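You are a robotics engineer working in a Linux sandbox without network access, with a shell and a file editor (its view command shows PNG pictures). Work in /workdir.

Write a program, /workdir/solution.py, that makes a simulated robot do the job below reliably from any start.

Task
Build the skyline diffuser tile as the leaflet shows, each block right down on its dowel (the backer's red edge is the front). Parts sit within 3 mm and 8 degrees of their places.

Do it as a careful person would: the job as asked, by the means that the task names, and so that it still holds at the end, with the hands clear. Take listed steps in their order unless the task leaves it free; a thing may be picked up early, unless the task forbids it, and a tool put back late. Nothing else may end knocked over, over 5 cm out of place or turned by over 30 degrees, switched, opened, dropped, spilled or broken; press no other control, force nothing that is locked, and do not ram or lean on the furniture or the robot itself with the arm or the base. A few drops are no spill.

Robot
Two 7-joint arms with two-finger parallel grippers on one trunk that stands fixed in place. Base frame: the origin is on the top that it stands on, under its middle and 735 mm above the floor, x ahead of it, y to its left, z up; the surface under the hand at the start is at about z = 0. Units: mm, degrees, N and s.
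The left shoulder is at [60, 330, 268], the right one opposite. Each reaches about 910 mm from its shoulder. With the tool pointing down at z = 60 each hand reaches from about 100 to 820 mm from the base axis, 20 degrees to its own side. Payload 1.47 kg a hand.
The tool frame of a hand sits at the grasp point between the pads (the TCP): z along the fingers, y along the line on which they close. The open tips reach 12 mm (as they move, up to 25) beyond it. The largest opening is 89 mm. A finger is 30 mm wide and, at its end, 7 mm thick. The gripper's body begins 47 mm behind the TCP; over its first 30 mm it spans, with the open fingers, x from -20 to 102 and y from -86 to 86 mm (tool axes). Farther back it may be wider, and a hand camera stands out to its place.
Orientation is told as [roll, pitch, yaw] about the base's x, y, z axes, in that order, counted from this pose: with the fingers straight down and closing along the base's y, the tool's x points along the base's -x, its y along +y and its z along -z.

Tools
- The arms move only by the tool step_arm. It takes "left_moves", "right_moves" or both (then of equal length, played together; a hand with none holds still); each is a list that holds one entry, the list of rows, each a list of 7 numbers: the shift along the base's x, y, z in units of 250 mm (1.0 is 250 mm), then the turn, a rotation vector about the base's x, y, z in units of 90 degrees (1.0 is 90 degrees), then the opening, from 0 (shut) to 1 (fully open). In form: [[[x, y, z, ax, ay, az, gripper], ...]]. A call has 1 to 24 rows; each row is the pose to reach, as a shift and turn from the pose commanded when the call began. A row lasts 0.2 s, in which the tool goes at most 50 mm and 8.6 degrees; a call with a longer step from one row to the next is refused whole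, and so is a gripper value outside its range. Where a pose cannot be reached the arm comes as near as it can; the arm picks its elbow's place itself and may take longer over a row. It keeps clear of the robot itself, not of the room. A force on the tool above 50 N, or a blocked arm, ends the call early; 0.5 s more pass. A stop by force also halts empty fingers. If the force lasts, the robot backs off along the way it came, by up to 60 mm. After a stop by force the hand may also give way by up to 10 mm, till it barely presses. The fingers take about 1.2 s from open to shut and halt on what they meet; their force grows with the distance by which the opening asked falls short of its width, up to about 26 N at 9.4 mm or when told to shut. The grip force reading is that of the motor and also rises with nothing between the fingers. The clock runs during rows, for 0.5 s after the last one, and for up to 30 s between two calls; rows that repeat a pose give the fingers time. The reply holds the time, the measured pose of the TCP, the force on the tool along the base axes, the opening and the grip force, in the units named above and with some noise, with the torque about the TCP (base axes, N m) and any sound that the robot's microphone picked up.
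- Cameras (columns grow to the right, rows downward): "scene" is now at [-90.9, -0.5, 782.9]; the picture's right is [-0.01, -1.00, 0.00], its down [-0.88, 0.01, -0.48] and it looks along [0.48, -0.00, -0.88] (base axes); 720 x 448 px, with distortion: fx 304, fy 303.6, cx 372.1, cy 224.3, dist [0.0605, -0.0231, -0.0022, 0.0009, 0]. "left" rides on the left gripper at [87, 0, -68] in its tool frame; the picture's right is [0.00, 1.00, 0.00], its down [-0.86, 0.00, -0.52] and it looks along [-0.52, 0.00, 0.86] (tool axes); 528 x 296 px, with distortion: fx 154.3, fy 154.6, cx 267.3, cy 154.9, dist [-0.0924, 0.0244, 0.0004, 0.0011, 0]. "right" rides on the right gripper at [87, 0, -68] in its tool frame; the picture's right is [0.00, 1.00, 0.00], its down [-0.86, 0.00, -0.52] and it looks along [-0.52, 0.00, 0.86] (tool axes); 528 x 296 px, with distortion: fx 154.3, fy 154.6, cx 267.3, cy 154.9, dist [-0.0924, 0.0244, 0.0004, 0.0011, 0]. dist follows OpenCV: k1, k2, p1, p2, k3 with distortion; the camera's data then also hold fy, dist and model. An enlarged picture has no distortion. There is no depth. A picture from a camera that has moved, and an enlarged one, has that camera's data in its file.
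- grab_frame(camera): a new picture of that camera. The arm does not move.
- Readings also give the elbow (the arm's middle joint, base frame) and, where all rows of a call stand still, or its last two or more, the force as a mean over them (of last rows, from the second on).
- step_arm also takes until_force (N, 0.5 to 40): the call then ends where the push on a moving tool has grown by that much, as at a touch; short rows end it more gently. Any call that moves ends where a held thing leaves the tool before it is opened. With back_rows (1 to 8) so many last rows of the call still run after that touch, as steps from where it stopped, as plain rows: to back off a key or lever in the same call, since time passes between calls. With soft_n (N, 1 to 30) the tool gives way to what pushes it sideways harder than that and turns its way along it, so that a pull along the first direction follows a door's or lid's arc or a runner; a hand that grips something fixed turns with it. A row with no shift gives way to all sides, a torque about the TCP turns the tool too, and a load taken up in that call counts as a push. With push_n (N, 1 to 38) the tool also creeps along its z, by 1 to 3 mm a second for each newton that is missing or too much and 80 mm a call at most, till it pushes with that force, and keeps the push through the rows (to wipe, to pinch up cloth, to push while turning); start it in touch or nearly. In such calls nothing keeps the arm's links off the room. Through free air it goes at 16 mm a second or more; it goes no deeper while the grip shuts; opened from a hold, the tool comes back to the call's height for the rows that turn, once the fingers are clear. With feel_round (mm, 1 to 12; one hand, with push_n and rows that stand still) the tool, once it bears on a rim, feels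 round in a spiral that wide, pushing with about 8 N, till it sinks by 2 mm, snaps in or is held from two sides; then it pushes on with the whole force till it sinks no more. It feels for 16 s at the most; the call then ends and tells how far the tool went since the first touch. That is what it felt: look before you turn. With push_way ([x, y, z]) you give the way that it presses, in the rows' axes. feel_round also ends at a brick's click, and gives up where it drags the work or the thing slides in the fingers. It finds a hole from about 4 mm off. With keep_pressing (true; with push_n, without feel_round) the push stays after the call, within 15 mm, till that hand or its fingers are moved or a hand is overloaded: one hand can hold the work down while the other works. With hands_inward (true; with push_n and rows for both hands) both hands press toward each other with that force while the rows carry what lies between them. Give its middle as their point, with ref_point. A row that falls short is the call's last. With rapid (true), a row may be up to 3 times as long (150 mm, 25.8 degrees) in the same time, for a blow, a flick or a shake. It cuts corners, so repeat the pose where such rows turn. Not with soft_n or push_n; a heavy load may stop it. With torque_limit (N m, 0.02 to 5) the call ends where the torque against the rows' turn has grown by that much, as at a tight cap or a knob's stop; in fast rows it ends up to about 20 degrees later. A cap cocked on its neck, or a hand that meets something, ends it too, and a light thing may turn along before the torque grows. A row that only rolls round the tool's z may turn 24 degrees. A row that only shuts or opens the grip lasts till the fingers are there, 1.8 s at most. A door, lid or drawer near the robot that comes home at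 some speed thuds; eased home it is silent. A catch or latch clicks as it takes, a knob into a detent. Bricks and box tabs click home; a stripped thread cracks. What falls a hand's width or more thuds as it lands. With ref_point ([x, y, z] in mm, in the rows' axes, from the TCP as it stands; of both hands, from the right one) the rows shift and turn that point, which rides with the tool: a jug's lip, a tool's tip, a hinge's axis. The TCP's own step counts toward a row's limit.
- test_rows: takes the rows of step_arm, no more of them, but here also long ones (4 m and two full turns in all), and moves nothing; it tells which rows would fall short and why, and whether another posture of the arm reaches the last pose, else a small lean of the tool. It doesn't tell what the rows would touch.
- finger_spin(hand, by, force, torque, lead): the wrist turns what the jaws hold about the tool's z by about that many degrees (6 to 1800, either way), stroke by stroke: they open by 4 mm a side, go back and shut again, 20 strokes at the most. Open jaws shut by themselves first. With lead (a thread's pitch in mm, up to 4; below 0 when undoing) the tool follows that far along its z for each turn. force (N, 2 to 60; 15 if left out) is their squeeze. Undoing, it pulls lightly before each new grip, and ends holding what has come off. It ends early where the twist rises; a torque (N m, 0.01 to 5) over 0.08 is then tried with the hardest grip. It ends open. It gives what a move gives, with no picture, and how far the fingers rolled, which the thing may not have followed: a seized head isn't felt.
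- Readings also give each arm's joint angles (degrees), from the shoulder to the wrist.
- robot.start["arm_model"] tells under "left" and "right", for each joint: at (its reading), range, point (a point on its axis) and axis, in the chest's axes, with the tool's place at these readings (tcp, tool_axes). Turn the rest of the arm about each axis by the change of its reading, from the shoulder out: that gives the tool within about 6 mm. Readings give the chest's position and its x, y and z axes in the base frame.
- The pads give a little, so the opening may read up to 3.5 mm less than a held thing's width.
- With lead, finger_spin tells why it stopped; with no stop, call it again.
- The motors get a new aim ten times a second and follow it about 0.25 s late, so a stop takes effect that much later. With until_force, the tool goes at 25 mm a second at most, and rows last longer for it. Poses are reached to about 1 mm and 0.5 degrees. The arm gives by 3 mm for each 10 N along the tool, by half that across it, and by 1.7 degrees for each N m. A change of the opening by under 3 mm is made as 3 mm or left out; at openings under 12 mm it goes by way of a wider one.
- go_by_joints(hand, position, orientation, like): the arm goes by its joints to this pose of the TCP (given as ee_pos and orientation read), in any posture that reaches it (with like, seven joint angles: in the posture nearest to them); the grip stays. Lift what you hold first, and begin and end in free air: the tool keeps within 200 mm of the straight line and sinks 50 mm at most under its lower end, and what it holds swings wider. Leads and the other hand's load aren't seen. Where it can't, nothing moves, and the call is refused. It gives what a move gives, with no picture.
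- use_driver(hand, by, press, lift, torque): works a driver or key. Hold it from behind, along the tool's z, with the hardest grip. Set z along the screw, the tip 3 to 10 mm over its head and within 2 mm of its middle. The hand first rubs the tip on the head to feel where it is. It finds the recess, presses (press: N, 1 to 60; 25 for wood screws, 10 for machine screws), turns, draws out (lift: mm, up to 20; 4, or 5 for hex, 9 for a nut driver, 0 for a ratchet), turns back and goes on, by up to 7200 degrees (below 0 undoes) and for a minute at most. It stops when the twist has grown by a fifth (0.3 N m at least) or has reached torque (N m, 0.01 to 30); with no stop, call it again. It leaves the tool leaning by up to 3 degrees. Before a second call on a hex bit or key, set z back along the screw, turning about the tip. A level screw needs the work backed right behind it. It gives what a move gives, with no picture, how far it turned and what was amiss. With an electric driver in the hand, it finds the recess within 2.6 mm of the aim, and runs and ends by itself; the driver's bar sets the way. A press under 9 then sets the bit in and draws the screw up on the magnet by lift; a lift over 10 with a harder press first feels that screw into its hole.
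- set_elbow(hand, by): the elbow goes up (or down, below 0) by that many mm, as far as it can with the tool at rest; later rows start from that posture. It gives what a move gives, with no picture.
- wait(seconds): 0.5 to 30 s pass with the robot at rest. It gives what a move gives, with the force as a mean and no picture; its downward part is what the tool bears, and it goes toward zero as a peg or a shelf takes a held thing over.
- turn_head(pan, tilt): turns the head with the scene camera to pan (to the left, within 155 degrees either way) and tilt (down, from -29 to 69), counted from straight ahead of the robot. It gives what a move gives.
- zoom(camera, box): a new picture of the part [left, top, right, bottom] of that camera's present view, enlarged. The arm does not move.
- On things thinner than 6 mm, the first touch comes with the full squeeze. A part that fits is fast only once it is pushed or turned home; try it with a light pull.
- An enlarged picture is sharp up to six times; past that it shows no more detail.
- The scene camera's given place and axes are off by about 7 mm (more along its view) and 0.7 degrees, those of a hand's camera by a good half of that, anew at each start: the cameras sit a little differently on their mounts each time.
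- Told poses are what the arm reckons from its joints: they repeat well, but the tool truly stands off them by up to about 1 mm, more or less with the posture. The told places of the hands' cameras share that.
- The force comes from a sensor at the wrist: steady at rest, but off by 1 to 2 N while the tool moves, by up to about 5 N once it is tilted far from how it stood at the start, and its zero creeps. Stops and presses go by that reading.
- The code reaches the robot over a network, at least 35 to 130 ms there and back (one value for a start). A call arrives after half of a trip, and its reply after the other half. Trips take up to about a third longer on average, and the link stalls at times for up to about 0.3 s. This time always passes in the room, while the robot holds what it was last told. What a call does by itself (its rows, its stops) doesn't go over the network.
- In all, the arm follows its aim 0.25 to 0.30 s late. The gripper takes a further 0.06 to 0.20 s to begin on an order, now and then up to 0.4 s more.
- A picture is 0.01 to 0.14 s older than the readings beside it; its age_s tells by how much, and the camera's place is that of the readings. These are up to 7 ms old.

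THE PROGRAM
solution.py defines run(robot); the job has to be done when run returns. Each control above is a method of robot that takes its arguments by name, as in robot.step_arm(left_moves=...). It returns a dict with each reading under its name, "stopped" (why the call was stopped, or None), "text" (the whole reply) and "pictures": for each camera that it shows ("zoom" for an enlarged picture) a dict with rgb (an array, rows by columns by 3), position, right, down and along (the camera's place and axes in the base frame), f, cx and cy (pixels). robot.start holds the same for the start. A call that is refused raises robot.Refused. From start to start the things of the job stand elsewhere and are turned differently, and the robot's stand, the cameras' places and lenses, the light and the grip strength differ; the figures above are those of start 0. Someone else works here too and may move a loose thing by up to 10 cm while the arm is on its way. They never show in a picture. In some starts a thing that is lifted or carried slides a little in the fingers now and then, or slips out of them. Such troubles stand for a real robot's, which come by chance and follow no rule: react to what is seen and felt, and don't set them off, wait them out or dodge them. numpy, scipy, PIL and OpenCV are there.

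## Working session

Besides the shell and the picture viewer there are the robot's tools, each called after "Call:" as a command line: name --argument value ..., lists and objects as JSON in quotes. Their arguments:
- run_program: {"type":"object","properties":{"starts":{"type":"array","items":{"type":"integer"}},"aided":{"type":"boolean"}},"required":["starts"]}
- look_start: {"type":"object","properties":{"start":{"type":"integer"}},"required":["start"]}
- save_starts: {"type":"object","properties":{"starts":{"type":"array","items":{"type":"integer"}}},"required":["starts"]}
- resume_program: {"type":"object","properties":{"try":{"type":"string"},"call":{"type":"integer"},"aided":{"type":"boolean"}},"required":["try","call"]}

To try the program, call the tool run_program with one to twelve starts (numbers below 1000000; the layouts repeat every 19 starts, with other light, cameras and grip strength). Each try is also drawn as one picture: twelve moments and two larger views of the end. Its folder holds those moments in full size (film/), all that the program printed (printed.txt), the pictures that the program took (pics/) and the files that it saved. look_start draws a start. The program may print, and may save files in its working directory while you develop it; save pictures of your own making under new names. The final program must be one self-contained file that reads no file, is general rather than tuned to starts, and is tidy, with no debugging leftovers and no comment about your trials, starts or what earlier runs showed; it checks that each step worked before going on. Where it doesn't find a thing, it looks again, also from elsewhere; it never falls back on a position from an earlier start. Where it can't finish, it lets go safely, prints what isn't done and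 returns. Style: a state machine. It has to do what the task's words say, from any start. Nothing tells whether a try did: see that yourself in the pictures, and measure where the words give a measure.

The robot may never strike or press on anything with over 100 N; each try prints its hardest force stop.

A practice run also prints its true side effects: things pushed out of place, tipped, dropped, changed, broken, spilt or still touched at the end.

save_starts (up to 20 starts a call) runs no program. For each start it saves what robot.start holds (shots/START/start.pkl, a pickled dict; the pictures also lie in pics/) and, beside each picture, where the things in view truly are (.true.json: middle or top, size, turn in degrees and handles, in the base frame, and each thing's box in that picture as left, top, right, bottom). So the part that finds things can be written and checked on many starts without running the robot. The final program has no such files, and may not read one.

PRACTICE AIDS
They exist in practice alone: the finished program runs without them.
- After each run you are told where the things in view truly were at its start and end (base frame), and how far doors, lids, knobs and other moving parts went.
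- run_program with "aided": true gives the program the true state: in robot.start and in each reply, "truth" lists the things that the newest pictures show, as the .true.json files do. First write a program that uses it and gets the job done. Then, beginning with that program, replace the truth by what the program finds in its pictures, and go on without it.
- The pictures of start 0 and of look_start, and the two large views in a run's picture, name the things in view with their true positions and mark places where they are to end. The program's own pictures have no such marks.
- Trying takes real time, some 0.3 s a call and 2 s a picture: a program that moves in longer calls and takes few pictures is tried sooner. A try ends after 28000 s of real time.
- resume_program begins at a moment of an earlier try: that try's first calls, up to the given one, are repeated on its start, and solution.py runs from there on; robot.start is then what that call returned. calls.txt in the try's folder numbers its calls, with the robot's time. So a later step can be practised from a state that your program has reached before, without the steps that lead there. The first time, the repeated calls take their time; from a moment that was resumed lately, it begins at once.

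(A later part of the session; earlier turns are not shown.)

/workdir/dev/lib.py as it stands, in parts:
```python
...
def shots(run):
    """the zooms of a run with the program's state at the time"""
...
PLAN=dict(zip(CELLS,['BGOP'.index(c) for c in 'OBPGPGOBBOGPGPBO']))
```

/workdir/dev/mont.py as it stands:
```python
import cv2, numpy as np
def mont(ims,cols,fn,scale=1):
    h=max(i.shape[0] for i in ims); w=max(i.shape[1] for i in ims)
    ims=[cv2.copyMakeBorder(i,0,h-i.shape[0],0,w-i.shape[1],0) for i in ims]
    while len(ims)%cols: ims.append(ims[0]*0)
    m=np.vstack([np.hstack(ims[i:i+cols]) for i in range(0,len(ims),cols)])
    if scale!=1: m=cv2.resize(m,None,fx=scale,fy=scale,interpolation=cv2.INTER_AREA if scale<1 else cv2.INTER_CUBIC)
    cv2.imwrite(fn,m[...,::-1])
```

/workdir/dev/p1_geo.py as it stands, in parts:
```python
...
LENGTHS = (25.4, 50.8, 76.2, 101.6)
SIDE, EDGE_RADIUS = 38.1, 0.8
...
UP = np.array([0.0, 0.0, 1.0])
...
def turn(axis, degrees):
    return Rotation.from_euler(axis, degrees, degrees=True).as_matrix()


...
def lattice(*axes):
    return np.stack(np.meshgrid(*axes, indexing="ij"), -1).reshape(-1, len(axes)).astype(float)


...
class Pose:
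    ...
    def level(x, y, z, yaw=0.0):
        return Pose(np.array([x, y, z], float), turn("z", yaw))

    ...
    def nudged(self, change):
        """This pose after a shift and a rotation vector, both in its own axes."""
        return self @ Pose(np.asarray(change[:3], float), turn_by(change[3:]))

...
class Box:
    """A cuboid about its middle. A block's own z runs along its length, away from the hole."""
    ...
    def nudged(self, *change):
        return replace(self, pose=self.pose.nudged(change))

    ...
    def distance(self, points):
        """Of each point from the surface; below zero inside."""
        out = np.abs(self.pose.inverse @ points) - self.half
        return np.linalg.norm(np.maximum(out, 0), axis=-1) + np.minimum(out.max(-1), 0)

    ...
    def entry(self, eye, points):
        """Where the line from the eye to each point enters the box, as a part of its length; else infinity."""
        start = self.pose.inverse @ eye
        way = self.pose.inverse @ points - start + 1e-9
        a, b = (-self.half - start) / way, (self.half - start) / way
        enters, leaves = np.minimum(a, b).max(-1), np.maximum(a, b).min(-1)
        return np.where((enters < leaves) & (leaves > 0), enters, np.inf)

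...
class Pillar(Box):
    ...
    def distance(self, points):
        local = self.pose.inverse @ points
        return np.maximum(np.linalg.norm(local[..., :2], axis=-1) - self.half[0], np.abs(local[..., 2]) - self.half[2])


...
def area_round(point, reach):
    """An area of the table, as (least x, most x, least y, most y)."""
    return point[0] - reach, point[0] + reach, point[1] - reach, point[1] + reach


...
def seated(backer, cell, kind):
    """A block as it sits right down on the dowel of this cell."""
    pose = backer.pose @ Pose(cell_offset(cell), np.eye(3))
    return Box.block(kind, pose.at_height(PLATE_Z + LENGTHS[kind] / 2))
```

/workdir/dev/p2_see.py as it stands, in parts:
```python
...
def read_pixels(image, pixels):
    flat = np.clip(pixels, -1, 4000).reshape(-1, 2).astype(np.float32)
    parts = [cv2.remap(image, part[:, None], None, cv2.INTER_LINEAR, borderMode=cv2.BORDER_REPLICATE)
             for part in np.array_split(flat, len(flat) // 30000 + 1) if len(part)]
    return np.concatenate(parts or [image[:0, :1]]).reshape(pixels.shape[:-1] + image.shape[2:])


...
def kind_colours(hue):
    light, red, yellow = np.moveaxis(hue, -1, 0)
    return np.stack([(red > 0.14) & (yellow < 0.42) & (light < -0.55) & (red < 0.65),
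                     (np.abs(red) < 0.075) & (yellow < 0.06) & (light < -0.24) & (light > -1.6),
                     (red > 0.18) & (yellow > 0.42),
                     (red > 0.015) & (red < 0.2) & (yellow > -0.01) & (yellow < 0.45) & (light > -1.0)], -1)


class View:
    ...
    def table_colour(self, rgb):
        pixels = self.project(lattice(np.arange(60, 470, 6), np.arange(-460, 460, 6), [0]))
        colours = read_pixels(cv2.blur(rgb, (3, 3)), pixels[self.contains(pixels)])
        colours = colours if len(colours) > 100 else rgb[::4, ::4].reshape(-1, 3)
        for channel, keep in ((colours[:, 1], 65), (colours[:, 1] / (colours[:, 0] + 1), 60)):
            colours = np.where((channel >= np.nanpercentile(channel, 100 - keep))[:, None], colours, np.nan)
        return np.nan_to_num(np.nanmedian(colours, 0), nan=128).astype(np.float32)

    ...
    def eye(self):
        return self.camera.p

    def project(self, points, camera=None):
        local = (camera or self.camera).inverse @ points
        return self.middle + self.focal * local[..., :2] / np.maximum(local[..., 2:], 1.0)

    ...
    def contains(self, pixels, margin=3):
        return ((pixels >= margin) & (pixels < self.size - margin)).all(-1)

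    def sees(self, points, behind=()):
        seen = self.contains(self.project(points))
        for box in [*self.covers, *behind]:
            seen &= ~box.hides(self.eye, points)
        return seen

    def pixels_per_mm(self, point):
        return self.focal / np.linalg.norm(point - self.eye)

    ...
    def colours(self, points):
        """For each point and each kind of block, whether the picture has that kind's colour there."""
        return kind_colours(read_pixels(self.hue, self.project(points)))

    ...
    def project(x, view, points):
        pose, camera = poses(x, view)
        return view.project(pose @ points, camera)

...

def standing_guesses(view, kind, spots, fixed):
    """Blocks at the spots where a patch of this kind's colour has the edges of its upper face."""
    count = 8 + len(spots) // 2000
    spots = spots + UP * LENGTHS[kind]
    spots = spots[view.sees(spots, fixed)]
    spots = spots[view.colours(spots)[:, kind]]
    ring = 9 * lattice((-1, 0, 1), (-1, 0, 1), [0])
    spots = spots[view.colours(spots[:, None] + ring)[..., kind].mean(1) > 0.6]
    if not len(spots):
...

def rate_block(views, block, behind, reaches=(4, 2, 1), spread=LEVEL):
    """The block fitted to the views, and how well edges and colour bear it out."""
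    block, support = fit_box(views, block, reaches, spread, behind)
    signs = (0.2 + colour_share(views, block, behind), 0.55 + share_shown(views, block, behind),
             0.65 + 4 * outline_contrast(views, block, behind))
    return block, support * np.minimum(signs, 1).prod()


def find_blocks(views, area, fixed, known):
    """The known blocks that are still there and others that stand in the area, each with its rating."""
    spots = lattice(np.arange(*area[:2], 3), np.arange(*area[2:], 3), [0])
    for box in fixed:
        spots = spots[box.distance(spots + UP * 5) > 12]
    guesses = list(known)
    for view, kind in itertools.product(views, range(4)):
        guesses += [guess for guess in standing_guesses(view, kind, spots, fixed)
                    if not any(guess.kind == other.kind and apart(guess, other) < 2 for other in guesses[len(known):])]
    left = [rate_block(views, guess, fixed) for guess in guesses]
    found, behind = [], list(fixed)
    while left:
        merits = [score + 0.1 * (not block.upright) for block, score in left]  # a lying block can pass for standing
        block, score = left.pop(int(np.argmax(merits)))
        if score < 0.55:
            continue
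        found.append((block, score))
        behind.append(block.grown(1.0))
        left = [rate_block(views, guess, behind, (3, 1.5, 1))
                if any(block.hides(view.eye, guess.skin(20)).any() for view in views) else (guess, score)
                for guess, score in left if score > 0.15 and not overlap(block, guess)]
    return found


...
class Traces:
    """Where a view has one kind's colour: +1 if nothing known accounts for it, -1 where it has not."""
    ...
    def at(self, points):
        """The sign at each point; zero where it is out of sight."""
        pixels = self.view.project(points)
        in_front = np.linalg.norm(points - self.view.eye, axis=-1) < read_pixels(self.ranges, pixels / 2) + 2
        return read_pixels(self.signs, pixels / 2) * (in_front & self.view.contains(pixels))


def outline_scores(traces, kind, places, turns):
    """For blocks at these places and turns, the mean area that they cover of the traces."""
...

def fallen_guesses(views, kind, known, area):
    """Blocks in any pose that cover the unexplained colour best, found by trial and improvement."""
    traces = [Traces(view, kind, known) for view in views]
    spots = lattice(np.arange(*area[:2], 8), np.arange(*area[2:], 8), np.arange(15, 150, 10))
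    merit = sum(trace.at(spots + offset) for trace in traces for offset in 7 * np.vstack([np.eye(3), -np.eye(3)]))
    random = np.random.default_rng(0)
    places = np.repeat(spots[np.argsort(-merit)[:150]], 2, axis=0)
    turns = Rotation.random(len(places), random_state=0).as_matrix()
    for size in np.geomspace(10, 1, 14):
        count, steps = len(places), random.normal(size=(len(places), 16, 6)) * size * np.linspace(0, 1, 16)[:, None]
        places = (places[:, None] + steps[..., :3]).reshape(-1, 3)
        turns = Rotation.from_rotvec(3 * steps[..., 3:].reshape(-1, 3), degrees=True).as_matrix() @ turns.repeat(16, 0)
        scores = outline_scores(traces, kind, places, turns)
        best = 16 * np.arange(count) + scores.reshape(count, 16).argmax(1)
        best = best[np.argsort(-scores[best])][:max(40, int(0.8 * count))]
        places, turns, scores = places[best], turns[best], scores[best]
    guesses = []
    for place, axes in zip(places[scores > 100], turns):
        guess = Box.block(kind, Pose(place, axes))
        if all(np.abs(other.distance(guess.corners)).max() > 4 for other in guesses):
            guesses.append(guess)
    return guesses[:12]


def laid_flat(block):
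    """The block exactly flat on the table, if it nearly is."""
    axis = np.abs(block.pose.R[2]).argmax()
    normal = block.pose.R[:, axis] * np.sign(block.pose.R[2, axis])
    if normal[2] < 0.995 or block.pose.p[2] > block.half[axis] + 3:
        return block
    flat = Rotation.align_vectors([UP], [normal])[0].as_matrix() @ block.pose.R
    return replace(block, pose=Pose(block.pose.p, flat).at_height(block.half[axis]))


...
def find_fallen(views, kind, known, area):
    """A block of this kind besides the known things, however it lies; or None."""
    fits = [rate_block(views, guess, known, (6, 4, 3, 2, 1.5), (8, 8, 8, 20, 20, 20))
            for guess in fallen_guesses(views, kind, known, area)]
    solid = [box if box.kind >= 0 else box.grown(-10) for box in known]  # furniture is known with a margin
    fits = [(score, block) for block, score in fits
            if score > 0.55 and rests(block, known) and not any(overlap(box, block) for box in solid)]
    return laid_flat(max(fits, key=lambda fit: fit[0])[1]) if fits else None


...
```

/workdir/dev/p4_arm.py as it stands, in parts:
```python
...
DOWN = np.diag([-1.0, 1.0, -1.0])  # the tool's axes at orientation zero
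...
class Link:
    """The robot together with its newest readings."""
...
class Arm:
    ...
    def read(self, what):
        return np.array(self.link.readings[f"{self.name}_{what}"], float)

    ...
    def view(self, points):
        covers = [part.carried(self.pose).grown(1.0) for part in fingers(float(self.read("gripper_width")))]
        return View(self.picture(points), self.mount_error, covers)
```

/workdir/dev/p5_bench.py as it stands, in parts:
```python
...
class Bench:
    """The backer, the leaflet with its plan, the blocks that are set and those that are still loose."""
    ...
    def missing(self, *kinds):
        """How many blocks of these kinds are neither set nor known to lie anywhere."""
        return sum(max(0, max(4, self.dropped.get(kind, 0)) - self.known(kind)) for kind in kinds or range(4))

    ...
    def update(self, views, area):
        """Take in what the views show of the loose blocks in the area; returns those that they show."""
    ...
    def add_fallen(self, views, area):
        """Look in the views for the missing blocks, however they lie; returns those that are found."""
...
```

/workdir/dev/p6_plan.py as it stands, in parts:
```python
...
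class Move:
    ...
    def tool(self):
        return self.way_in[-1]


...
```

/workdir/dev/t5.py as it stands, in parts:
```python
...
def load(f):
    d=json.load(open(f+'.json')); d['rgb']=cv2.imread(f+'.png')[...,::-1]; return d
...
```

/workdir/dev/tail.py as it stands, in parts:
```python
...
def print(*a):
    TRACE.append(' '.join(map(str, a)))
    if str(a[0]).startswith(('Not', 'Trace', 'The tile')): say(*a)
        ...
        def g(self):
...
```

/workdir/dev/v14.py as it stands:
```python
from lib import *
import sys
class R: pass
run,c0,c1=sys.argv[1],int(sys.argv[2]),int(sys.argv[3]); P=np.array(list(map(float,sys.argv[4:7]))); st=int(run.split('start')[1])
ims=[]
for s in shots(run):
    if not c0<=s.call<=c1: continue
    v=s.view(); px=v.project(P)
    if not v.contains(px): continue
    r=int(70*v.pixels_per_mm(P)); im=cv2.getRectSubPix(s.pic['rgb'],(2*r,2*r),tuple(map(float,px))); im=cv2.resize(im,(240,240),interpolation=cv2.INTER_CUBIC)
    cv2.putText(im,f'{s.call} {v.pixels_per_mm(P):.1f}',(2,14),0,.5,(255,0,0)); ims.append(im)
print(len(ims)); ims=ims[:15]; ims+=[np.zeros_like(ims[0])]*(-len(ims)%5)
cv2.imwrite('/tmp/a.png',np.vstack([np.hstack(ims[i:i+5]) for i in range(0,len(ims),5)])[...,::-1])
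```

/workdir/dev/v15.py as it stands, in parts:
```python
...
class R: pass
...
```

```bash
cd /workdir/dev && grep -v -E "aim->|seat->REL|approach->GRIP" ../runs/020_start207/trace.txt | awk '($1>=55 && $1<=420) || $1!~/^[0-9]/' | cut -c1-330 | head -50
```

```text
   INJECTED [237.9 -28.7  89.1]
61 t100 cpu0.0 carry->LOST  
63 t104 cpu0.0 lost->CHOOSE  
63 t104 cpu0.0 choose->SEARCH left k0 [169.1 -82.8  12.7] up1.0 tilt0 g1.2 c3.3 -> (3, 2) 
73 t121 cpu2.7 search->CHOOSE  miss[0, 0, 0, 0] 
73 t121 cpu0.7 choose->APPROACH right k0 [153.8 -12.8  12.7] up1.0 tilt0 g1.2 c2.0 -> (3, 2) 
75 t126 cpu0.3 approach->CHOOSE right k0 [153.8 -12.8  12.7] up1.0 tilt0 g1.2 c2.0 -> (3, 2) miss[0, 0, 0, 0] ['FLIPPED']
75 t126 cpu3.9 choose->APPROACH right k0 [153.8 -13.2  12.7] up-1.0 tilt45 g3.7 c23.6 -> [ 170.  -115.5   19.1] 
87 t150 cpu0.0 set_down->RELEASE off [ 0.3 -0.   0.6] 
89 t153 cpu2.9 choose->APPROACH left k0 [ 170.  -115.5   19.1] up0.0 tilt60 g2.2 c20.7 -> [ 195.  -140.5   12.7] 
93 t164 cpu0.5 approach->CHOOSE left k0 [ 170.  -115.5   19.1] up0.0 tilt60 g2.2 c20.7 -> [ 195.  -140.5   12.7] miss[0, 0, 0, 0] 
93 t164 cpu3.0 choose->APPROACH right k0 [ 169.6 -114.5   19.1] up0.0 tilt45 g3.4 c24.0 -> [145.  -90.5  12.7] 
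108 t199 cpu0.0 set_down->RELEASE off [0.3 0.1 4.8] 
110 t202 cpu1.5 choose->APPROACH right k0 [ 316.7 -179.1   12.7] up1.0 tilt0 g1.2 c2.2 -> (1, 3) 
127 t233 cpu1.0 choose->APPROACH right k0 [172.3  83.1  12.7] up1.0 tilt0 g1.2 c3.6 -> (3, 2) 
143 t262 cpu0.5 choose->APPROACH right k0 [145.  -90.5  12.7] up1.0 tilt0 g1.2 c5.3 -> (0, 1) 
159 t290 cpu0.6 choose->APPROACH right k1 [ 423.7 -153.4   25.4] up1.0 tilt0 g1.0 c2.9 -> (0, 3) 
   INJECTED [400.7 -76.4 119.9]
173 t314 cpu0.0 carry->LOST  
175 t318 cpu0.0 lost->CHOOSE  
175 t318 cpu0.0 choose->SEARCH right k1 [ 424.3 -153.2   25.4] up1.0 tilt0 g1.0 c3.2 -> (0, 3) 
281 t578 cpu84.0 search->CHOOSE  miss[0, 1, 0, 0] ['fallen k1 n4 none', 'fallen k1 n4 none', 'fallen k1 n4 none', 'fallen k1 n4 none', 'fallen k1 n4 none', 'fallen k1 n4 none', 'fallen k1 n4 none', 'fallen k1 n4 none', 'fallen k1 n3 none', 'fallen k1 n2 none', 'fallen k1 n4 none', 'fallen k1 n4 none', 'fallen k1 n2 none']
281 t578 cpu0.6 choose->APPROACH left k1 [446.7 170.3  25.4] up1.0 tilt0 g0.0 c1.1 -> (1, 1) 
296 t610 cpu0.5 choose->APPROACH left k1 [337.4 267.1  25.4] up1.0 tilt0 g0.0 c2.0 -> (3, 0) 
313 t643 cpu0.4 choose->APPROACH left k1 [ 188.9 -225.4   25.4] up1.0 tilt0 g0.0 c5.3 -> (2, 2) 
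330 t677 cpu0.0 choose->SEARCH left k1 [ 188.1 -223.9   25.4] up1.0 tilt0 g0.0 c5.2 -> (2, 2) 
   REFUSED go_by_joints it found no way there; nothing moved
361 t744 cpu22.5 search->CHOOSE  miss[0, 0, 0, 0] ['fallen k1 n3 none', 'fallen k1 n3 none', 'fallen k1 n3 none', 'fallen k1 n4 [ 373.  -206.4   19.1] ax[ 1.  -0.3 -0. ]']
361 t744 cpu0.7 choose->APPROACH right k3 [ 401.4 -265.7   50.8] up1.0 tilt0 g0.0 c0.9 -> [ 495.  -390.5   50.8] 
374 t771 cpu0.0 set_down->RELEASE off [ 0.7 -0.4 -0.1] 
376 t775 cpu5.2 choose->APPROACH right k1 [ 372.3 -206.4   19.1] up-0.0 tilt0 g0.4 c4.6 -> [ 395.  -190.5   19.1] 
390 t806 cpu0.0 set_down->RELEASE off [-0.2 -0.3  0.8] 
392 t809 cpu1.0 choose->APPROACH right k1 [ 395.  -190.5   19.1] up0.0 tilt45 g1.3 c17.3 -> [ 320.  -165.5   25.4] 
406 t840 cpu0.0 set_down->RELEASE off [ 0.5 -0.3  0.4] 
408 t843 cpu0.0 choose->APPROACH right k1 [ 320.  -165.5   25.4] up1.0 tilt0 g0.0 c1.0 -> (0, 3) 
   INJECTED [412.3  72.  158.8]
   INJECTED [323.9 -56.4 209.9]
The tile is built: all sixteen blocks are down on their dowels.
```

```bash
cd /workdir/dev && grep -v -E "aim->|seat->REL|approach->GRIP" ../runs/020_start208/trace.txt | awk '($1>=170 && $1<=640) || $1!~/^[0-9]/' | cut -c1-260 | head -70
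```

```text
   INJECTED [ 292.3 -119.7   89.3]
174 t320 cpu0.8 choose->APPROACH right k1 [155.4 217.7  25.4] up1.0 tilt0 g0.0 c5.0 -> (3, 0) 
    right hand would fall short: row 1, 2, 3, 4 (row 1: the arm would meet the other arm; short by 43.0 mm and 0.0 degrees; another posture of the arm reaches the last pose)
179 t331 cpu0.0 grip->CHOOSE  
179 t331 cpu1.5 choose->APPROACH right k1 [155.4 217.8  25.4] up1.0 tilt15 g0.2 c8.4 -> (3, 0) 
   INJECTED [214.8 109.6 119.6]
192 t351 cpu0.0 carry->LOST  
194 t355 cpu0.0 lost->CHOOSE  
194 t355 cpu0.0 choose->SEARCH right k1 [155.5 217.4  25.4] up1.0 tilt15 g0.2 c8.4 -> (3, 0) 
208 t390 cpu5.9 search->CHOOSE  miss[0, 0, 0, 0] ['fallen k1 n4 [141.8  87.5  19.1] ax[0.3 1.  0. ]', 'FLIPPED']
208 t390 cpu3.5 choose->APPROACH right k1 [141.8  87.5  19.1] up-0.0 tilt45 g2.5 c23.4 -> [245.  160.2  19.1] 
221 t417 cpu0.0 set_down->RELEASE off [ 0.2 -0.3  0.7] 
223 t420 cpu0.4 choose->APPROACH left k1 [ 186.1 -313.4   25.4] up1.0 tilt0 g0.0 c8.5 -> (2, 2) 
    left hand would fall short: row 3 (row 3: the arm would meet the robot's body; short by 32.0 mm and 0.0 degrees; another posture of the arm reaches the last pose)
228 t430 cpu0.0 grip->CHOOSE  
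228 t430 cpu1.9 choose->APPROACH right-150 k1 [ 186.4 -312.8   25.4] up1.0 tilt0 g0.0 c16.1 -> (2, 2) 
   REFUSED go_by_joints it found no way there; nothing moved
229 t430 cpu0.0 approach->CHOOSE right-150 k1 [ 186.4 -312.8   25.4] up1.0 tilt0 g0.0 c16.1 -> (2, 2) miss[0, 0, 0, 0] 
229 t430 cpu1.4 choose->APPROACH left k1 [ 186.4 -312.8   25.4] up1.0 tilt15 g1.3 c18.3 -> (2, 2) 
245 t459 cpu1.2 choose->APPROACH right k1 [245.  160.2  19.1] up0.0 tilt45 g1.3 c19.4 -> [320.  135.2  25.4] 
261 t494 cpu0.0 set_down->RELEASE off [0.9 0.3 0.3] 
263 t497 cpu0.1 choose->APPROACH left k1 [320.  135.2  25.4] up1.0 tilt0 g0.0 c1.0 -> (3, 0) 
280 t532 cpu2.4 choose->APPROACH left k2 [347.8 213.7  38.1] up1.0 tilt0 g0.0 c1.1 -> (0, 0) 
297 t564 cpu2.1 choose->APPROACH left k2 [304.4 291.5  38.1] up1.0 tilt0 g0.0 c3.9 -> (2, 1) 
   STOP step_arm stopped in row 10 (left hand): the held thing left the tool; the commanded pose is now the measured one
307 t584 cpu0.0 carry->LOST  
309 t587 cpu0.0 lost->CHOOSE  
309 t587 cpu0.0 choose->SEARCH left k2 [303.9 291.6  38.1] up1.0 tilt0 g0.0 c4.0 -> (2, 1) 
319 t603 cpu3.9 search->CHOOSE  miss[0, 0, 0, 0] 
319 t603 cpu2.0 choose->APPROACH left k2 [290.3 165.9  38.1] up1.0 tilt0 g0.0 c1.6 -> (2, 1) 
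   INJECTED [284.9  51.1 158.8]
333 t631 cpu0.0 carry->LOST  
335 t635 cpu0.0 lost->CHOOSE  
335 t635 cpu0.0 choose->SEARCH left k2 [290.  166.2  38.1] up1.0 tilt0 g0.0 c1.6 -> (2, 1) 
362 t693 cpu11.6 search->CHOOSE  miss[0, 0, 0, 0] ['fallen k2 n4 none', 'fallen k2 n4 [368.  151.1  19.1] ax[0.8 0.6 0. ]', 'end unseen', 'end unseen']
362 t693 cpu2.5 choose->APPROACH left k2 [368.  151.1  19.1] up0.0 tilt0 g0.4 c1.8 -> [320.  160.2  19.1] 
375 t715 cpu0.0 set_down->RELEASE off [ 0.2 -0.   0.7] 
377 t718 cpu1.9 choose->APPROACH left k2 [ 275.1 -288.9   38.1] up1.0 tilt0 g0.0 c7.9 -> (3, 3) 
398 t758 cpu0.1 choose->APPROACH right k2 [ 335.8 -309.5   38.1] up1.0 tilt0 g0.0 c2.3 -> (1, 2) 
416 t794 cpu0.8 choose->APPROACH left k2 [320.  160.2  19.1] up0.0 tilt30 g2.0 c22.8 -> [395.  135.2  38.1] 
430 t826 cpu0.0 set_down->RELEASE off [0.4 0.1 1.6] 
432 t829 cpu0.0 choose->APPROACH left k2 [395.  135.2  38.1] up1.0 tilt0 g0.0 c2.4 -> (2, 1) 
449 t860 cpu0.4 choose->APPROACH left k3 [417.9 225.2  50.8] up1.0 tilt0 g0.0 c1.3 -> (1, 0) 
466 t893 cpu0.5 choose->APPROACH right k3 [ 434.6 -294.2   50.8] up1.0 tilt0 g0.0 c1.3 -> (0, 2) 
   INJECTED [ 382.1 -132.9  210.1]
481 t920 cpu0.0 carry->LOST  
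483 t923 cpu0.0 lost->CHOOSE  
483 t923 cpu0.0 choose->SEARCH right k3 [ 434.2 -294.2   50.8] up1.0 tilt0 g0.0 c1.3 -> (0, 2) 
495 t954 cpu6.6 search->CHOOSE  miss[0, 0, 0, 0] ['fallen k3 n4 [ 418.  -138.2   28.5] ax[ 1.  -0.1  0.1]']
495 t954 cpu1.6 choose->APPROACH right k3 [ 418.  -138.2   28.5] up0.1 tilt42 g1.6 c13.9 -> [ 445.  -314.8   19.1] 
497 t958 cpu0.3 approach->CHOOSE right k3 [ 418.  -138.2   28.5] up0.1 tilt42 g1.6 c13.9 -> [ 445.  -314.8   19.1] miss[0, 0, 0, 1] 
497 t958 cpu0.0 choose->SEARCH right k3 [ 418.  -138.2   28.5] up0.1 tilt42 g1.6 c13.9 -> [ 445.  -314.8   19.1] 
507 t979 cpu6.3 search->CHOOSE  miss[0, 0, 0, 0] ['fallen k3 n4 [ 419.6 -136.7   28. ] ax[ 1.  -0.1  0.2]']
507 t979 cpu0.3 choose->APPROACH right k3 [ 419.6 -136.7   28. ] up0.2 tilt21 g0.5 c19.7 -> [ 395.  -264.8   50.8] 
513 t997 cpu0.0 grip->APPROACH  
520 t1012 cpu0.0 grip->APPROACH  
522 t1013 cpu0.4 approach->CHOOSE right k3 [ 419.9 -136.6   28. ] up0.2 tilt36 g1.7 c25.5 -> [ 395.  -264.8   50.8] miss[0, 0, 0, 0] 
522 t1013 cpu0.3 choose->APPROACH left k3 [ 418.6 -137.    28. ] up0.2 tilt21 g0.5 c24.8 -> [ 395.  -264.8   50.8] 
536 t1043 cpu0.0 set_down->RELEASE off [ 0.  -0.8  0.2] 
538 t1046 cpu0.6 choose->APPROACH right k3 [ 395.  -264.8   50.8] up1.0 tilt0 g0.0 c1.3 -> (0, 2) 
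556 t1079 cpu0.5 choose->APPROACH right k3 [ 330.8 -368.2   50.8] up1.0 tilt0 g0.0 c2.8 -> (2, 3) 
573 t1115 cpu0.4 choose->APPROACH left k3 [484.3 261.2  50.8] up1.0 tilt0 g0.0 c3.7 -> (3, 1) 
   STOP step_arm stopped in row 13 (left hand): the held thing left the tool; the commanded pose is now the measured one
584 t1140 cpu0.0 carry->LOST  
586 t1144 cpu0.0 lost->CHOOSE  
586 t1144 cpu0.0 choose->SEARCH left k3 [483.7 261.   50.8] up1.0 tilt0 g0.0 c3.6 -> (3, 1) 
596 t1167 cpu6.7 search->CHOOSE  miss[0, 0, 0, 0] ['fallen k3 n4 [317.8 168.4  19.1] ax[ 0.9 -0.5  0. ]', 'FLIPPED']
596 t1167 cpu0.4 choose->APPROACH right k3 [317.8 168.4  19.1] up-0.0 tilt45 g2.6 c20.9 -> [320.  160.2  50.8] 
610 t1197 cpu0.0 set_down->RELEASE off [ 0.3 -0.   0.1] 
612 t1200 cpu0.0 choose->APPROACH left k3 [320.  160.2  50.8] up1.0 tilt0 g0.0 c1.2 -> (3, 1) 
```

```bash
cd /workdir/dev && cat v15.py; python3 v14.py 020_start207 176 281 373 -206 19
```

```text
from lib import *
import sys
class R: pass
run,c0,c1,kind=sys.argv[1],int(sys.argv[2]),int(sys.argv[3]),int(sys.argv[4]); P=np.array(list(map(float,sys.argv[5:7]))); st=int(run.split('start')[1])
S=[s for s in shots(run) if c0<=s.call<=c1]; s=S[0]
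r=R(); r.start=pickle.load(open(f'../shots/{st%19}/start.pkl','rb')); link=Link(r); arms=[Arm(link,'left'),Arm(link,'right')]
b=Bench(arms); b.backer,b.leaflet,b.plan,b.loose=s.backer,s.leaflet,PLAN,list(s.loose); b.placed={c:seated(b.backer,c,PLAN[c]) for c in s.placed}
views=[s.view() for s in S]; known=[*b.backer_parts,*b.furniture,*b.placed.values(),*b.loose]; area=area_round(P,135)
best=None
for g in fallen_guesses(views,kind,known,area):
    x,sc=rate_block(views,g,known,(6,4,3,2,1.5),(8,8,8,20,20,20))
    print(x.pose.p,x.pose.R[:,2],round(sc,2),rests(x,known),[i for i,k in enumerate(known) if overlap(k,x)],round(b.furniture[0].distance(x.corners).min(),1))
    if not best or sc>best[0]: best=sc,x
print('->',(lambda f:f and f.pose.p)(find_fallen(views,kind,known,area)))
ims=[]
for s,v in zip(S,views):
    im=s.pic['rgb'].copy(); draw(im,v,b.leaflet,(0,0,255))
    if best: draw(im,v,best[1])
    ims.append(cv2.resize(im,(600,450)))
ims+=[np.zeros_like(ims[0])]*(-len(ims)%2)
cv2.imwrite('/tmp/a.png',np.vstack([np.hstack(ims[i:i+2]) for i in range(0,len(ims),2)])[...,::-1])
24
```

View /tmp/a.png

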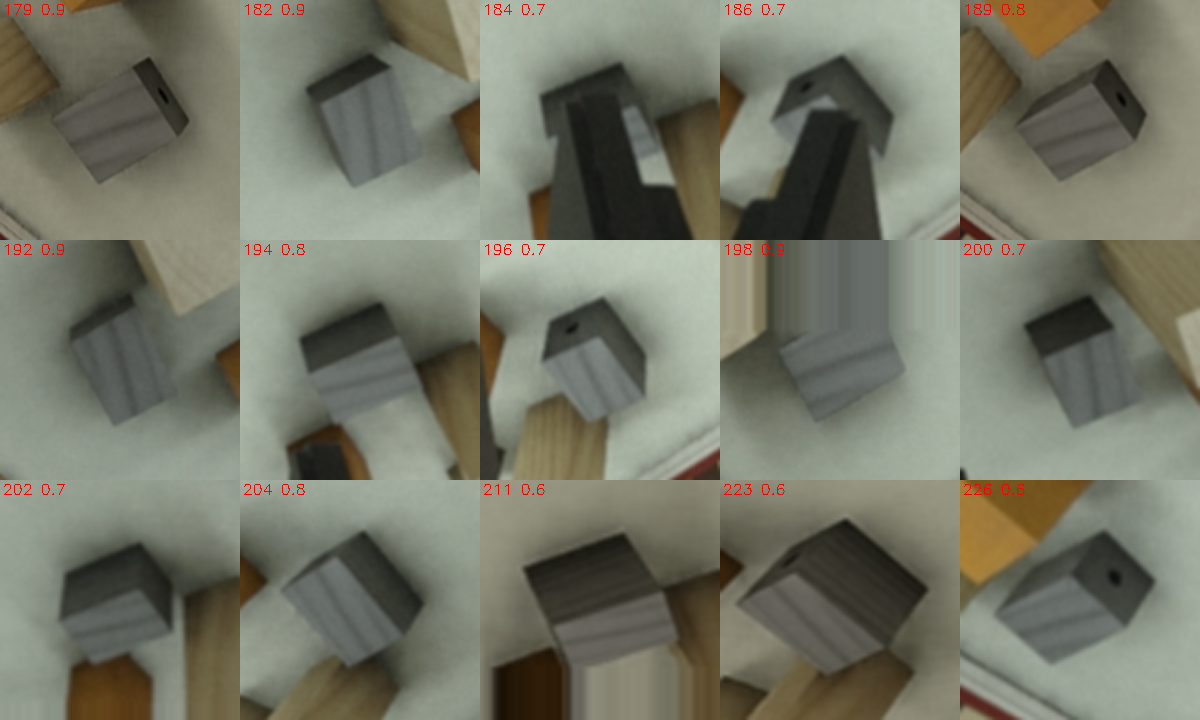

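```bash
cd /workdir/dev && python3 - <<'E'
from lib import *
for s in shots('020_start207'):
    if 170<=s.call<=232: print(s.call,s.state,s.cam,s.tool.p.round(),round(Pose(s.tool.p,s.tool.R@DOWN).yaw))
E
python3 v15.py 020_start207 178 186 1 400 -76;echo; python3 v15.py 020_start207 187 196 1 320 -104; echo;  python3 v15.py 020_start207 197 204 1 500 -104
```

```text
179 search left [ 311. -128.  300.] 45
182 search right [ 456. -128.  300.] 135
184 search right [456.  19. 300.] -135
186 search right [309.  18. 300.] -45
189 search left [ 248. -178.  300.] 45
192 search right [ 393. -178.  300.] 135
194 search right [393. -32. 299.] -135
196 search right [246. -33. 300.] -45
198 search right [ 427. -179.  300.] 45
200 search right [ 573. -179.  300.] 135
202 search right [573. -32. 299.] -135
204 search right [426. -33. 300.] -45
207 search left [247.  51. 300.] 45
209 search left [394.  51. 301.] 135
211 search left [394. 198. 300.] -135
214 search right [245. 198. 299.] -45
217 search left [427.  51. 299.] 45
219 search left [574.  52. 301.] 135
221 search left [573. 198. 300.] -135
223 search left [427. 198. 300.] -45
226 search right [  57. -178.  300.] 45
228 search right [ 203. -178.  300.] 135
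230 search right [203. -33. 300.] -135
232 search right [ 56. -33. 300.] -45
[ 362.51 -207.4    30.  ] [-0.8  -0.59 -0.06] 0.3 True [] 75.6
[ 364.23 -204.93   23.64] [-0.58 -0.81  0.1 ] 0.25 True [] 73.9
[ 361.77 -210.87   22.58] [-0.88 -0.46  0.09] 0.23 True [] 76.6
[ 361.89 -208.67   30.54] [0.86 0.52 0.05] 0.25 True [] 77.3
[ 361.66 -207.29   30.83] [0.9  0.43 0.06] 0.22 True [] 77.5
[ 367.45 -200.61   19.42] [0.46 0.89 0.01] 0.32 True [] 71.1
[ 369.46 -204.69   21.44] [0.57 0.82 0.07] 0.28 True [] 65.3
[ 364.75 -207.36   17.57] [0.25 0.97 0.04] 0.36 True [] 76.7
[ 367.35 -205.36   24.42] [ 0.6   0.8  -0.05] 0.22 True [] 72.6
[ 365.09 -209.97   34.47] [0.84 0.54 0.08] 0.26 True [] 74.9
[ 367.04 -204.15   23.82] [0.02 1.   0.01] 0.31 True [] 84.7
[ 361.87 -207.52   31.11] [0.92 0.4  0.01] 0.22 True [] 78.9
-> None

[ 366.2  -205.62   27.18] [-0.99 -0.09 -0.1 ] 0.32 True [] 71.6
[ 367.83 -204.22   25.95] [ 1.   -0.02  0.08] 0.37 True [] 70.9
[ 367.87 -205.38   25.95] [ 0.99 -0.02  0.11] 0.32 True [] 70.2
[ 363.91 -209.19   28.14] [0.91 0.39 0.1 ] 0.29 True [] 73.4
[ 364.13 -206.62   29.14] [-0.96 -0.26 -0.13] 0.3 True [] 73.7
[ 364.32 -206.31   28.99] [0.96 0.23 0.13] 0.34 True [] 73.5
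[ 365.53 -208.98   26.43] [ 0.85 -0.52  0.06] 0.33 True [] 72.1
[ 369.45 -207.44   22.21] [ 0.92 -0.4   0.03] 0.52 True [] 68.5
[ 364.84 -207.2    28.93] [0.95 0.29 0.11] 0.3 True [] 74.2
[ 367.98 -209.2    24.02] [ 0.91 -0.42  0.03] 0.37 True [] 70.9
[ 366.26 -206.36   23.12] [-1.   -0.07  0.04] 0.29 True [] 73.3
[ 363.68 -207.86   29.94] [0.91 0.39 0.13] 0.27 True [] 74.5
-> None

[ 370.2  -209.38   26.64] [-0.72  0.64 -0.26] 0.25 True [] 62.5
[ 367.03 -208.83   23.86] [-0.23  0.96  0.12] 0.23 False [] 69.2
[ 371.67 -206.8    30.74] [-0.27 -0.95 -0.16] 0.31 True [] 69.1
[ 370.63 -206.15   25.93] [-0.03  1.    0.04] 0.27 True [] 71.5
[ 370.2  -208.25   23.01] [-0.96  0.28 -0.01] 0.41 True [] 66.5
[ 369.44 -203.71   28.71] [-0.1  -0.99  0.01] 0.32 True [] 76.5
[ 370.39 -208.33   21.86] [ 0.97 -0.24 -0.01] 0.46 False [] 67.1
[ 371.2  -206.34   24.55] [-0.93  0.35 -0.12] 0.42 True [] 64.1
[ 367.02 -210.1    21.79] [-0.29  0.96 -0.04] 0.26 False [] 68.7
[ 370.08 -207.33   26.82] [ 0.06 -0.99  0.1 ] 0.23 True [] 71.6
[ 369.72 -202.58   30.55] [-0.14 -0.99  0.06] 0.33 True [] 75.6
[ 370.14 -205.76   24.7 ] [ 0.02 -1.   -0.03] 0.28 True [] 77.8
-> None
```

```bash
cd /workdir/dev && cp p2_see.py /tmp/p2_old.py && python3 - <<'E'
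s=open('p2_see.py').read()
a=s.index('def fallen_guesses'); b=s.index('def laid_flat')
new='''def best_covers(traces, kind, places, turns, freedom):
    """Blocks that cover the traces best, found from the given poses by trial and improvement."""
    random = np.random.default_rng(0)
    for size in np.geomspace(10, 1, 14):
        count = len(places)
        steps = random.normal(size=(count, 16, 6)) * freedom * size * np.linspace(0, 1, 16)[:, None]
        places = (places[:, None] + steps[..., :3]).reshape(-1, 3)
        turns = Rotation.from_rotvec(steps[..., 3:].reshape(-1, 3), degrees=True).as_matrix() @ turns.repeat(16, 0)
        scores = outline_scores(traces, kind, places, turns)
        best = 16 * np.arange(count) + scores.reshape(count, 16).argmax(1)
        best = best[np.argsort(-scores[best])][:max(40, int(0.8 * count))]
        places, turns, scores = places[best], turns[best], scores[best]
    blocks = []
    for place, axes in zip(places[scores > 100], turns):
        block = Box.block(kind, Pose(place, axes))
        if all(np.abs(other.distance(block.corners)).max() > 4 for other in blocks):
            blocks.append(block)
    return blocks


def fallen_guesses(views, kind, known, area):
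    """Blocks where the views have unexplained colour: some in any pose, some flat on the table."""
    traces = [Traces(view, kind, known) for view in views]
    spots = lattice(np.arange(*area[:2], 8), np.arange(*area[2:], 8), np.arange(SIDE / 2, 150, 10))
    merit = sum(trace.at(spots + offset) for trace in traces for offset in 7 * np.vstack([np.eye(3), -np.eye(3)]))
    spots = spots[np.argsort(-merit)]
    anywhere, low = spots[:150].repeat(2, 0), spots[spots[:, 2] < SIDE / 2 + 1][:20].repeat(6, 0)
    lying = np.array([turn("z", 30 * n) @ turn("y", 90) for n in range(len(low))])
    anyhow = Rotation.random(len(anywhere), random_state=0).as_matrix()
    return (best_covers(traces, kind, anywhere, anyhow, (1, 1, 1, 3, 3, 3))[:12]
            + best_covers(traces, kind, low, lying, (1, 1, 0, 0, 0, 3))[:5])


'''
open('p2_see.py','w').write(s[:a]+new+s[b:])
E
python3 v15.py 020_start207 178 186 1 400 -76 | tail -6;echo; python3 v15.py 020_start207 187 196 1 320 -104| tail -6; echo;  python3 v15.py 020_start207 197 204 1 500 -104| tail -6
python3 - <<'E'
import pickle
L=pickle.load(open('/workdir/runs/020_start207/log.pkl','rb'))
e=[e for e in L if e['t']=='zoom' and e['call']==189][0]
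print([t for t in e['r']['truth'] if 'two' in t['name']][:5])
E
```

```text
[ 369.41 -207.08   29.25] [0.36 0.92 0.17] 0.39 True [] 71.7
[ 358.51 -205.36   18.63] [ 0.8   0.58 -0.15] 0.25 False [] 76.9
[ 370.11 -204.94   18.58] [0.57 0.82 0.03] 0.29 True [] 65.1
[ 370.46 -205.03   18.  ] [0.57 0.82 0.02] 0.3 True [] 64.8
[ 364.87 -206.86   17.71] [-0.27 -0.96 -0.03] 0.33 True [] 76.2
-> None

[ 364.71 -210.04   27.24] [-0.91 -0.4  -0.1 ] 0.24 True [] 73.2
[ 369.02 -208.45   22.  ] [ 0.92 -0.39  0.03] 0.45 True [] 67.7
[ 363.21 -207.81   16.81] [-0.13  0.99 -0.06] 0.23 False [] 79.2
[ 365.2  -208.81   21.42] [0.89 0.44 0.09] 0.26 True [] 68.4
[ 359.05 -208.74   18.2 ] [-0.63 -0.77 -0.09] 0.25 True [] 75.4
-> None

[ 368.87 -204.95   30.46] [-0.83  0.02 -0.56] 0.29 True [] 70.9
[ 365.25 -210.27   27.34] [-0.76  0.65 -0.11] 0.2 True [] 68.0
[ 365.04 -210.82   20.43] [-0.73  0.67 -0.1 ] 0.21 True [] 68.2
[ 365.66 -209.77   18.2 ] [-0.82  0.57  0.04] 0.35 True [] 69.3
[ 366.63 -204.05   19.37] [0.54 0.84 0.09] 0.2 True [] 68.3
-> None
[{'name': 'two-inch tile block', 'centre': [339.0, 267.0, 25.0], 'size': [38.0, 38.0, 51.0], 'yaw': -81.0, 'tilt': 0, 'foot_top_z': [0.0, 51.0]}, {'name': 'two-inch tile block', 'centre': [189.0, -225.0, 25.0], 'size': [38.0, 38.0, 51.0], 'yaw': -75.0, 'tilt': 0, 'foot_top_z': [0.0, 51.0]}, {'name': 'two-inch tile block', 'centre': [448.0, 170.0, 25.0], 'size': [38.0, 38.0, 51.0], 'yaw': -119.0, 'tilt': 0, 'foot_top_z': [0.0, 51.0]}, {'name': 'two-inch tile block', 'centre': [372.0, -205.0, 19.0], 'size': [38.0, 38.0, 51.0], 'yaw': 74.0, 'tilt': 90, 'foot_top_z': [0.0, 38.0]}]
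```

```bash
cd /workdir/dev && cat > v17.py <<'E'
from lib import *
import sys
run,c0,c1,kind=sys.argv[1],int(sys.argv[2]),int(sys.argv[3]),int(sys.argv[4]); P=np.array(list(map(float,sys.argv[5:8])))
rows=[[],[]]
for s in shots(run):
    if not c0<=s.call<=c1: continue
    v=s.view(); px=v.project(P)
    if not v.contains(px): continue
    r=int(70*v.pixels_per_mm(P))
    m=(kind_colours(v.hue)[...,kind]*255).astype(np.uint8)
    for row,im in zip(rows,(s.pic['rgb'],np.dstack([m]*3))):
        row.append(cv2.resize(cv2.getRectSubPix(np.ascontiguousarray(im),(2*r,2*r),tuple(map(float,px))),(200,200)))
    print(s.call,read_pixels(v.hue,v.project((P+UP*19)[None])), v.table_colour(s.pic['rgb'].astype(np.float32)))
cv2.imwrite('/tmp/a.png',np.vstack([np.hstack(r[:8]) for r in rows])[...,::-1])
E
python3 v17.py 020_start207 178 204 1 372 -205 19
```

```text
179 [[-0.63  0.02 -0.02]] [147.66 146.74 127.75]
182 [[-0.55  0.01 -0.03]] [165.36 176.23 162.32]
184 [[-1.68  0.02  0.06]] [170.55 182.16 167.82]
186 [[-1.7   0.    0.03]] [174.11 185.46 170.34]
189 [[-0.59  0.02 -0.03]] [149.8  149.07 129.89]
192 [[-0.67  0.01 -0.01]] [150.64 160.67 147.77]
194 [[-0.57  0.01 -0.03]] [172.54 184.24 169.95]
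196 [[-0.5   0.01 -0.04]] [183.14 195.15 180.02]
198 [[-0.52  0.   -0.04]] [155.81 164.32 149.37]
200 [[-0.58  0.   -0.03]] [152.93 162.89 149.31]
202 [[-0.54  0.01 -0.03]] [150.93 160.61 146.99]
204 [[-0.51  0.   -0.03]] [158.34 168.07 154.05]
```

View /tmp/a.png

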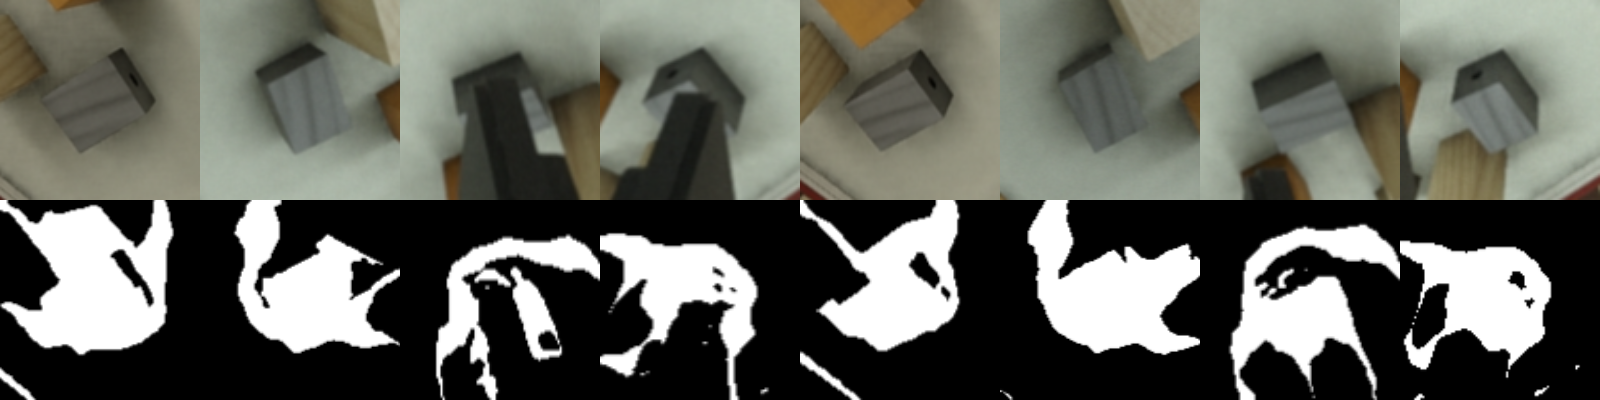

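```bash
cd /workdir/dev && cp /tmp/p2_old.py p2_see.py && python3 - <<'E'
s=open('p2_see.py').read()
a=s.index('def standing_guesses'); b=s.index('def rate_block')
new='''def level_guesses(view, kind, spots, fixed, lying=False):
    """Standing or lying blocks at the spots where a patch of this kind's colour has the edges of their upper face."""
    count = 2 if lying else 8 + len(spots) // 2000
    length, height = (LENGTHS[kind], SIDE) if lying else (SIDE, LENGTHS[kind])
    spots = spots + UP * height
    spots = spots[view.sees(spots, fixed)]
    spots = spots[view.colours(spots)[:, kind]]
    ring = 9 * lattice((-1, 0, 1), (-1, 0, 1), [0])
    spots = spots[view.colours(spots[:, None] + ring)[..., kind].mean(1) > 0.6]
    if not len(spots):
        return []
    outward = np.array([(1, 0, 0), (-1, 0, 0), (0, 1, 0), (0, -1, 0)])[:, None]
    rim = (outward + outward[..., [1, 0, 2]] * np.linspace(-0.7, 0.7, 5)[:, None]) * [length / 2, SIDE / 2, 0]
    tone = cv2.GaussianBlur(view.tone, (0, 0), max(1.0, view.pixels_per_mm(spots.mean(0))))
    yaws = np.arange(0, 180 if lying else 90, 7.5)
    scores = []
    for yaw in yaws:
        rims = [spots[:, None, None] + (rim + step * outward) @ turn("z", yaw).T for step in (-2.5, 2.5)]
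        inner, outer = read_pixels(tone, view.project(np.array(rims)))
        scores.append(np.log(np.minimum(np.linalg.norm(inner - outer, axis=-1), 0.3) + 0.02).mean((1, 2)))
    best, scores = np.argmax(scores, 0), np.max(scores, 0)
    against_table = np.all([np.isinf(box.entry(view.eye, spots)) for box in fixed], axis=0)
    guesses = []
    for group in (against_table, ~against_table):
        for _ in range(count):
            n = np.where(group, scores, -np.inf).argmax()
            if group[n] and scores[n] > np.log(0.05):
                pose = Pose.level(*spots[n, :2], height / 2, yaws[best[n]])
                guesses.append(Box.block(kind, pose).nudged(0, 0, 0, 0, 90 * lying, 0))
                scores[np.linalg.norm(spots - spots[n], axis=1) < 11] = -np.inf
    return guesses


def open_spots(area, boxes):
    spots = lattice(np.arange(*area[:2], 3), np.arange(*area[2:], 3), [0])
    for box in boxes:
        spots = spots[box.distance(spots + UP * 5) > 12]
    return spots


'''
s=s[:a]+new+s[b:]
old='''    spots = lattice(np.arange(*area[:2], 3), np.arange(*area[2:], 3), [0])
    for box in fixed:
        spots = spots[box.distance(spots + UP * 5) > 12]
    guesses = list(known)
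'''
assert old in s
s=s.replace(old,'''    spots, guesses = open_spots(area, fixed), list(known)
''').replace('standing_guesses(','level_guesses(')
old='''    fits = [rate_block(views, guess, known, (6, 4, 3, 2, 1.5), (8, 8, 8, 20, 20, 20))
            for guess in fallen_guesses(views, kind, known, area)]
'''
new='''    spots = open_spots(area, known)
    lying = [guess for view in views for guess in level_guesses(view, kind, spots, known, lying=True)]
    fits = [rate_block(views, guess, known, (6, 4, 3, 2, 1.5), (8, 8, 8, 20, 20, 20))
            for guess in lying + fallen_guesses(views, kind, known, area)]
'''
assert old in s
s=s.replace(old,new)
open('p2_see.py','w').write(s)
E
cat > v18.py <<'E'
# benchmark of find_fallen on the search views of aided runs
from lib import *
import sys
class R: pass
for run in sys.argv[1:]:
    st=int(run.split('start')[1]); S=shots(run); L=pickle.load(open(f'../runs/{run}/log.pkl','rb'))
    r=R(); r.start=pickle.load(open(f'../shots/{st%19}/start.pkl','rb')); link=Link(r); arms=[Arm(link,'left'),Arm(link,'right')]
    groups=[]
    for s in S:
        if s.state!='search': continue
        yaw=Pose(s.tool.p,s.tool.R@DOWN).yaw; place=s.tool.p+turn('z',yaw)[:,0]*(190-87)
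        if groups and np.linalg.norm(groups[-1][0]-place)<12 and s.call-groups[-1][1][-1].call<6: groups[-1][1].append(s)
        else: groups.append((place,[s]))
    for place,G in groups:
        if len(G)<2: continue
        s=G[0]; b=Bench(arms); b.backer,b.leaflet,b.plan,b.loose=s.backer,s.leaflet,PLAN,list(s.loose); b.placed={c:seated(b.backer,c,PLAN[c]) for c in s.placed}
        views=[s.view() for s in G]; area=area_round(place,135); t0=time.time()
        b.update(views,area); kinds=[k for k in range(4) if b.missing(k)]
        found=b.add_fallen(views,area)
        T={tuple(t['centre']):t for g in G for t in (g.truth or []) if t['tilt']>5 and 'block' in t['name']}
        T=[t for t in T.values() if int(round(max(t['size'],key=lambda x:abs(x-38))/25.4))-1 in kinds]
        note=[]
        for t in T:
            d=min([np.linalg.norm(f.pose.p-t['centre']) for f in found]+[999]); ins=np.abs(np.array(t['centre'])-place)[:2].max()
            if d>4 and ins<135: note.append(f"MISS{t['centre']} in{ins:.0f} d{d:.0f}")
            elif d<=4: note.append(f'ok{d:.1f}')
        for f in found:
            if not any(np.linalg.norm(f.pose.p-t['centre'])<4 for t in T): note.append(f'GHOST{f.kind}{f.pose.p}')
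        if note: print(run,G[0].call,len(G),kinds,f'{time.time()-t0:.0f}s',note,flush=True)
E
(python3 v18.py 020_start207 020_start199 020_start200 020_start202 > /tmp/a.txt 2>&1 &); python3 v18.py 020_start203 020_start204 020_start206 020_start208 > /tmp/b.txt 2>&1; sleep 100; cat /tmp/a.txt /tmp/b.txt
```

```text
020_start207 189 4 [1] 9s ['ok1.3']
020_start207 198 4 [1] 7s ['ok1.1']
020_start207 234 4 [1] 11s ['ok1.4']
020_start207 242 4 [1] 8s ['ok0.4']
020_start207 353 4 [1] 12s ['ok1.7']
020_start207 461 5 [2] 8s ['ok1.3']
020_start207 553 5 [3] 6s ['ok1.5']
020_start199 82 4 [0] 8s ['ok0.5']
020_start199 235 4 [0] 11s ['ok0.7']
020_start199 424 3 [1] 7s ['ok0.8']
020_start200 354 4 [2] 5s ['ok0.5']
020_start202 105 4 [0] 5s ['ok1.3']
020_start202 326 4 [2] 6s ['ok1.5']
020_start202 404 4 [3] 6s ['ok0.9']
020_start203 83 4 [0] 7s ['ok0.8']
020_start203 230 4 [1] 6s ['ok0.6']
020_start203 323 4 [2] 6s ['ok1.3']
020_start203 437 4 [3] 7s ['ok0.1']
020_start204 101 4 [0] 6s ['ok1.7']
020_start204 221 4 [1] 8s ['ok1.1']
020_start204 336 4 [2] 8s ['ok2.2']
020_start204 414 4 [2] 6s ['ok1.6']
020_start206 189 4 [1] 6s ['ok2.9']
020_start206 352 4 [2] 6s ['ok1.7']
020_start206 452 4 [3] 7s ['ok2.3']
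020_start208 67 4 [0] 8s ['ok0.9']
020_start208 197 4 [1] 6s ['ok0.5']
020_start208 348 4 [2] 8s ['ok1.0']
020_start208 486 4 [3] 8s ['ok1.9']
020_start208 499 4 [3] 8s ['ok1.1']
020_start208 588 4 [3] 8s ['ok0.9']
020_start208 627 4 [3] 8s ['ok0.7']
```

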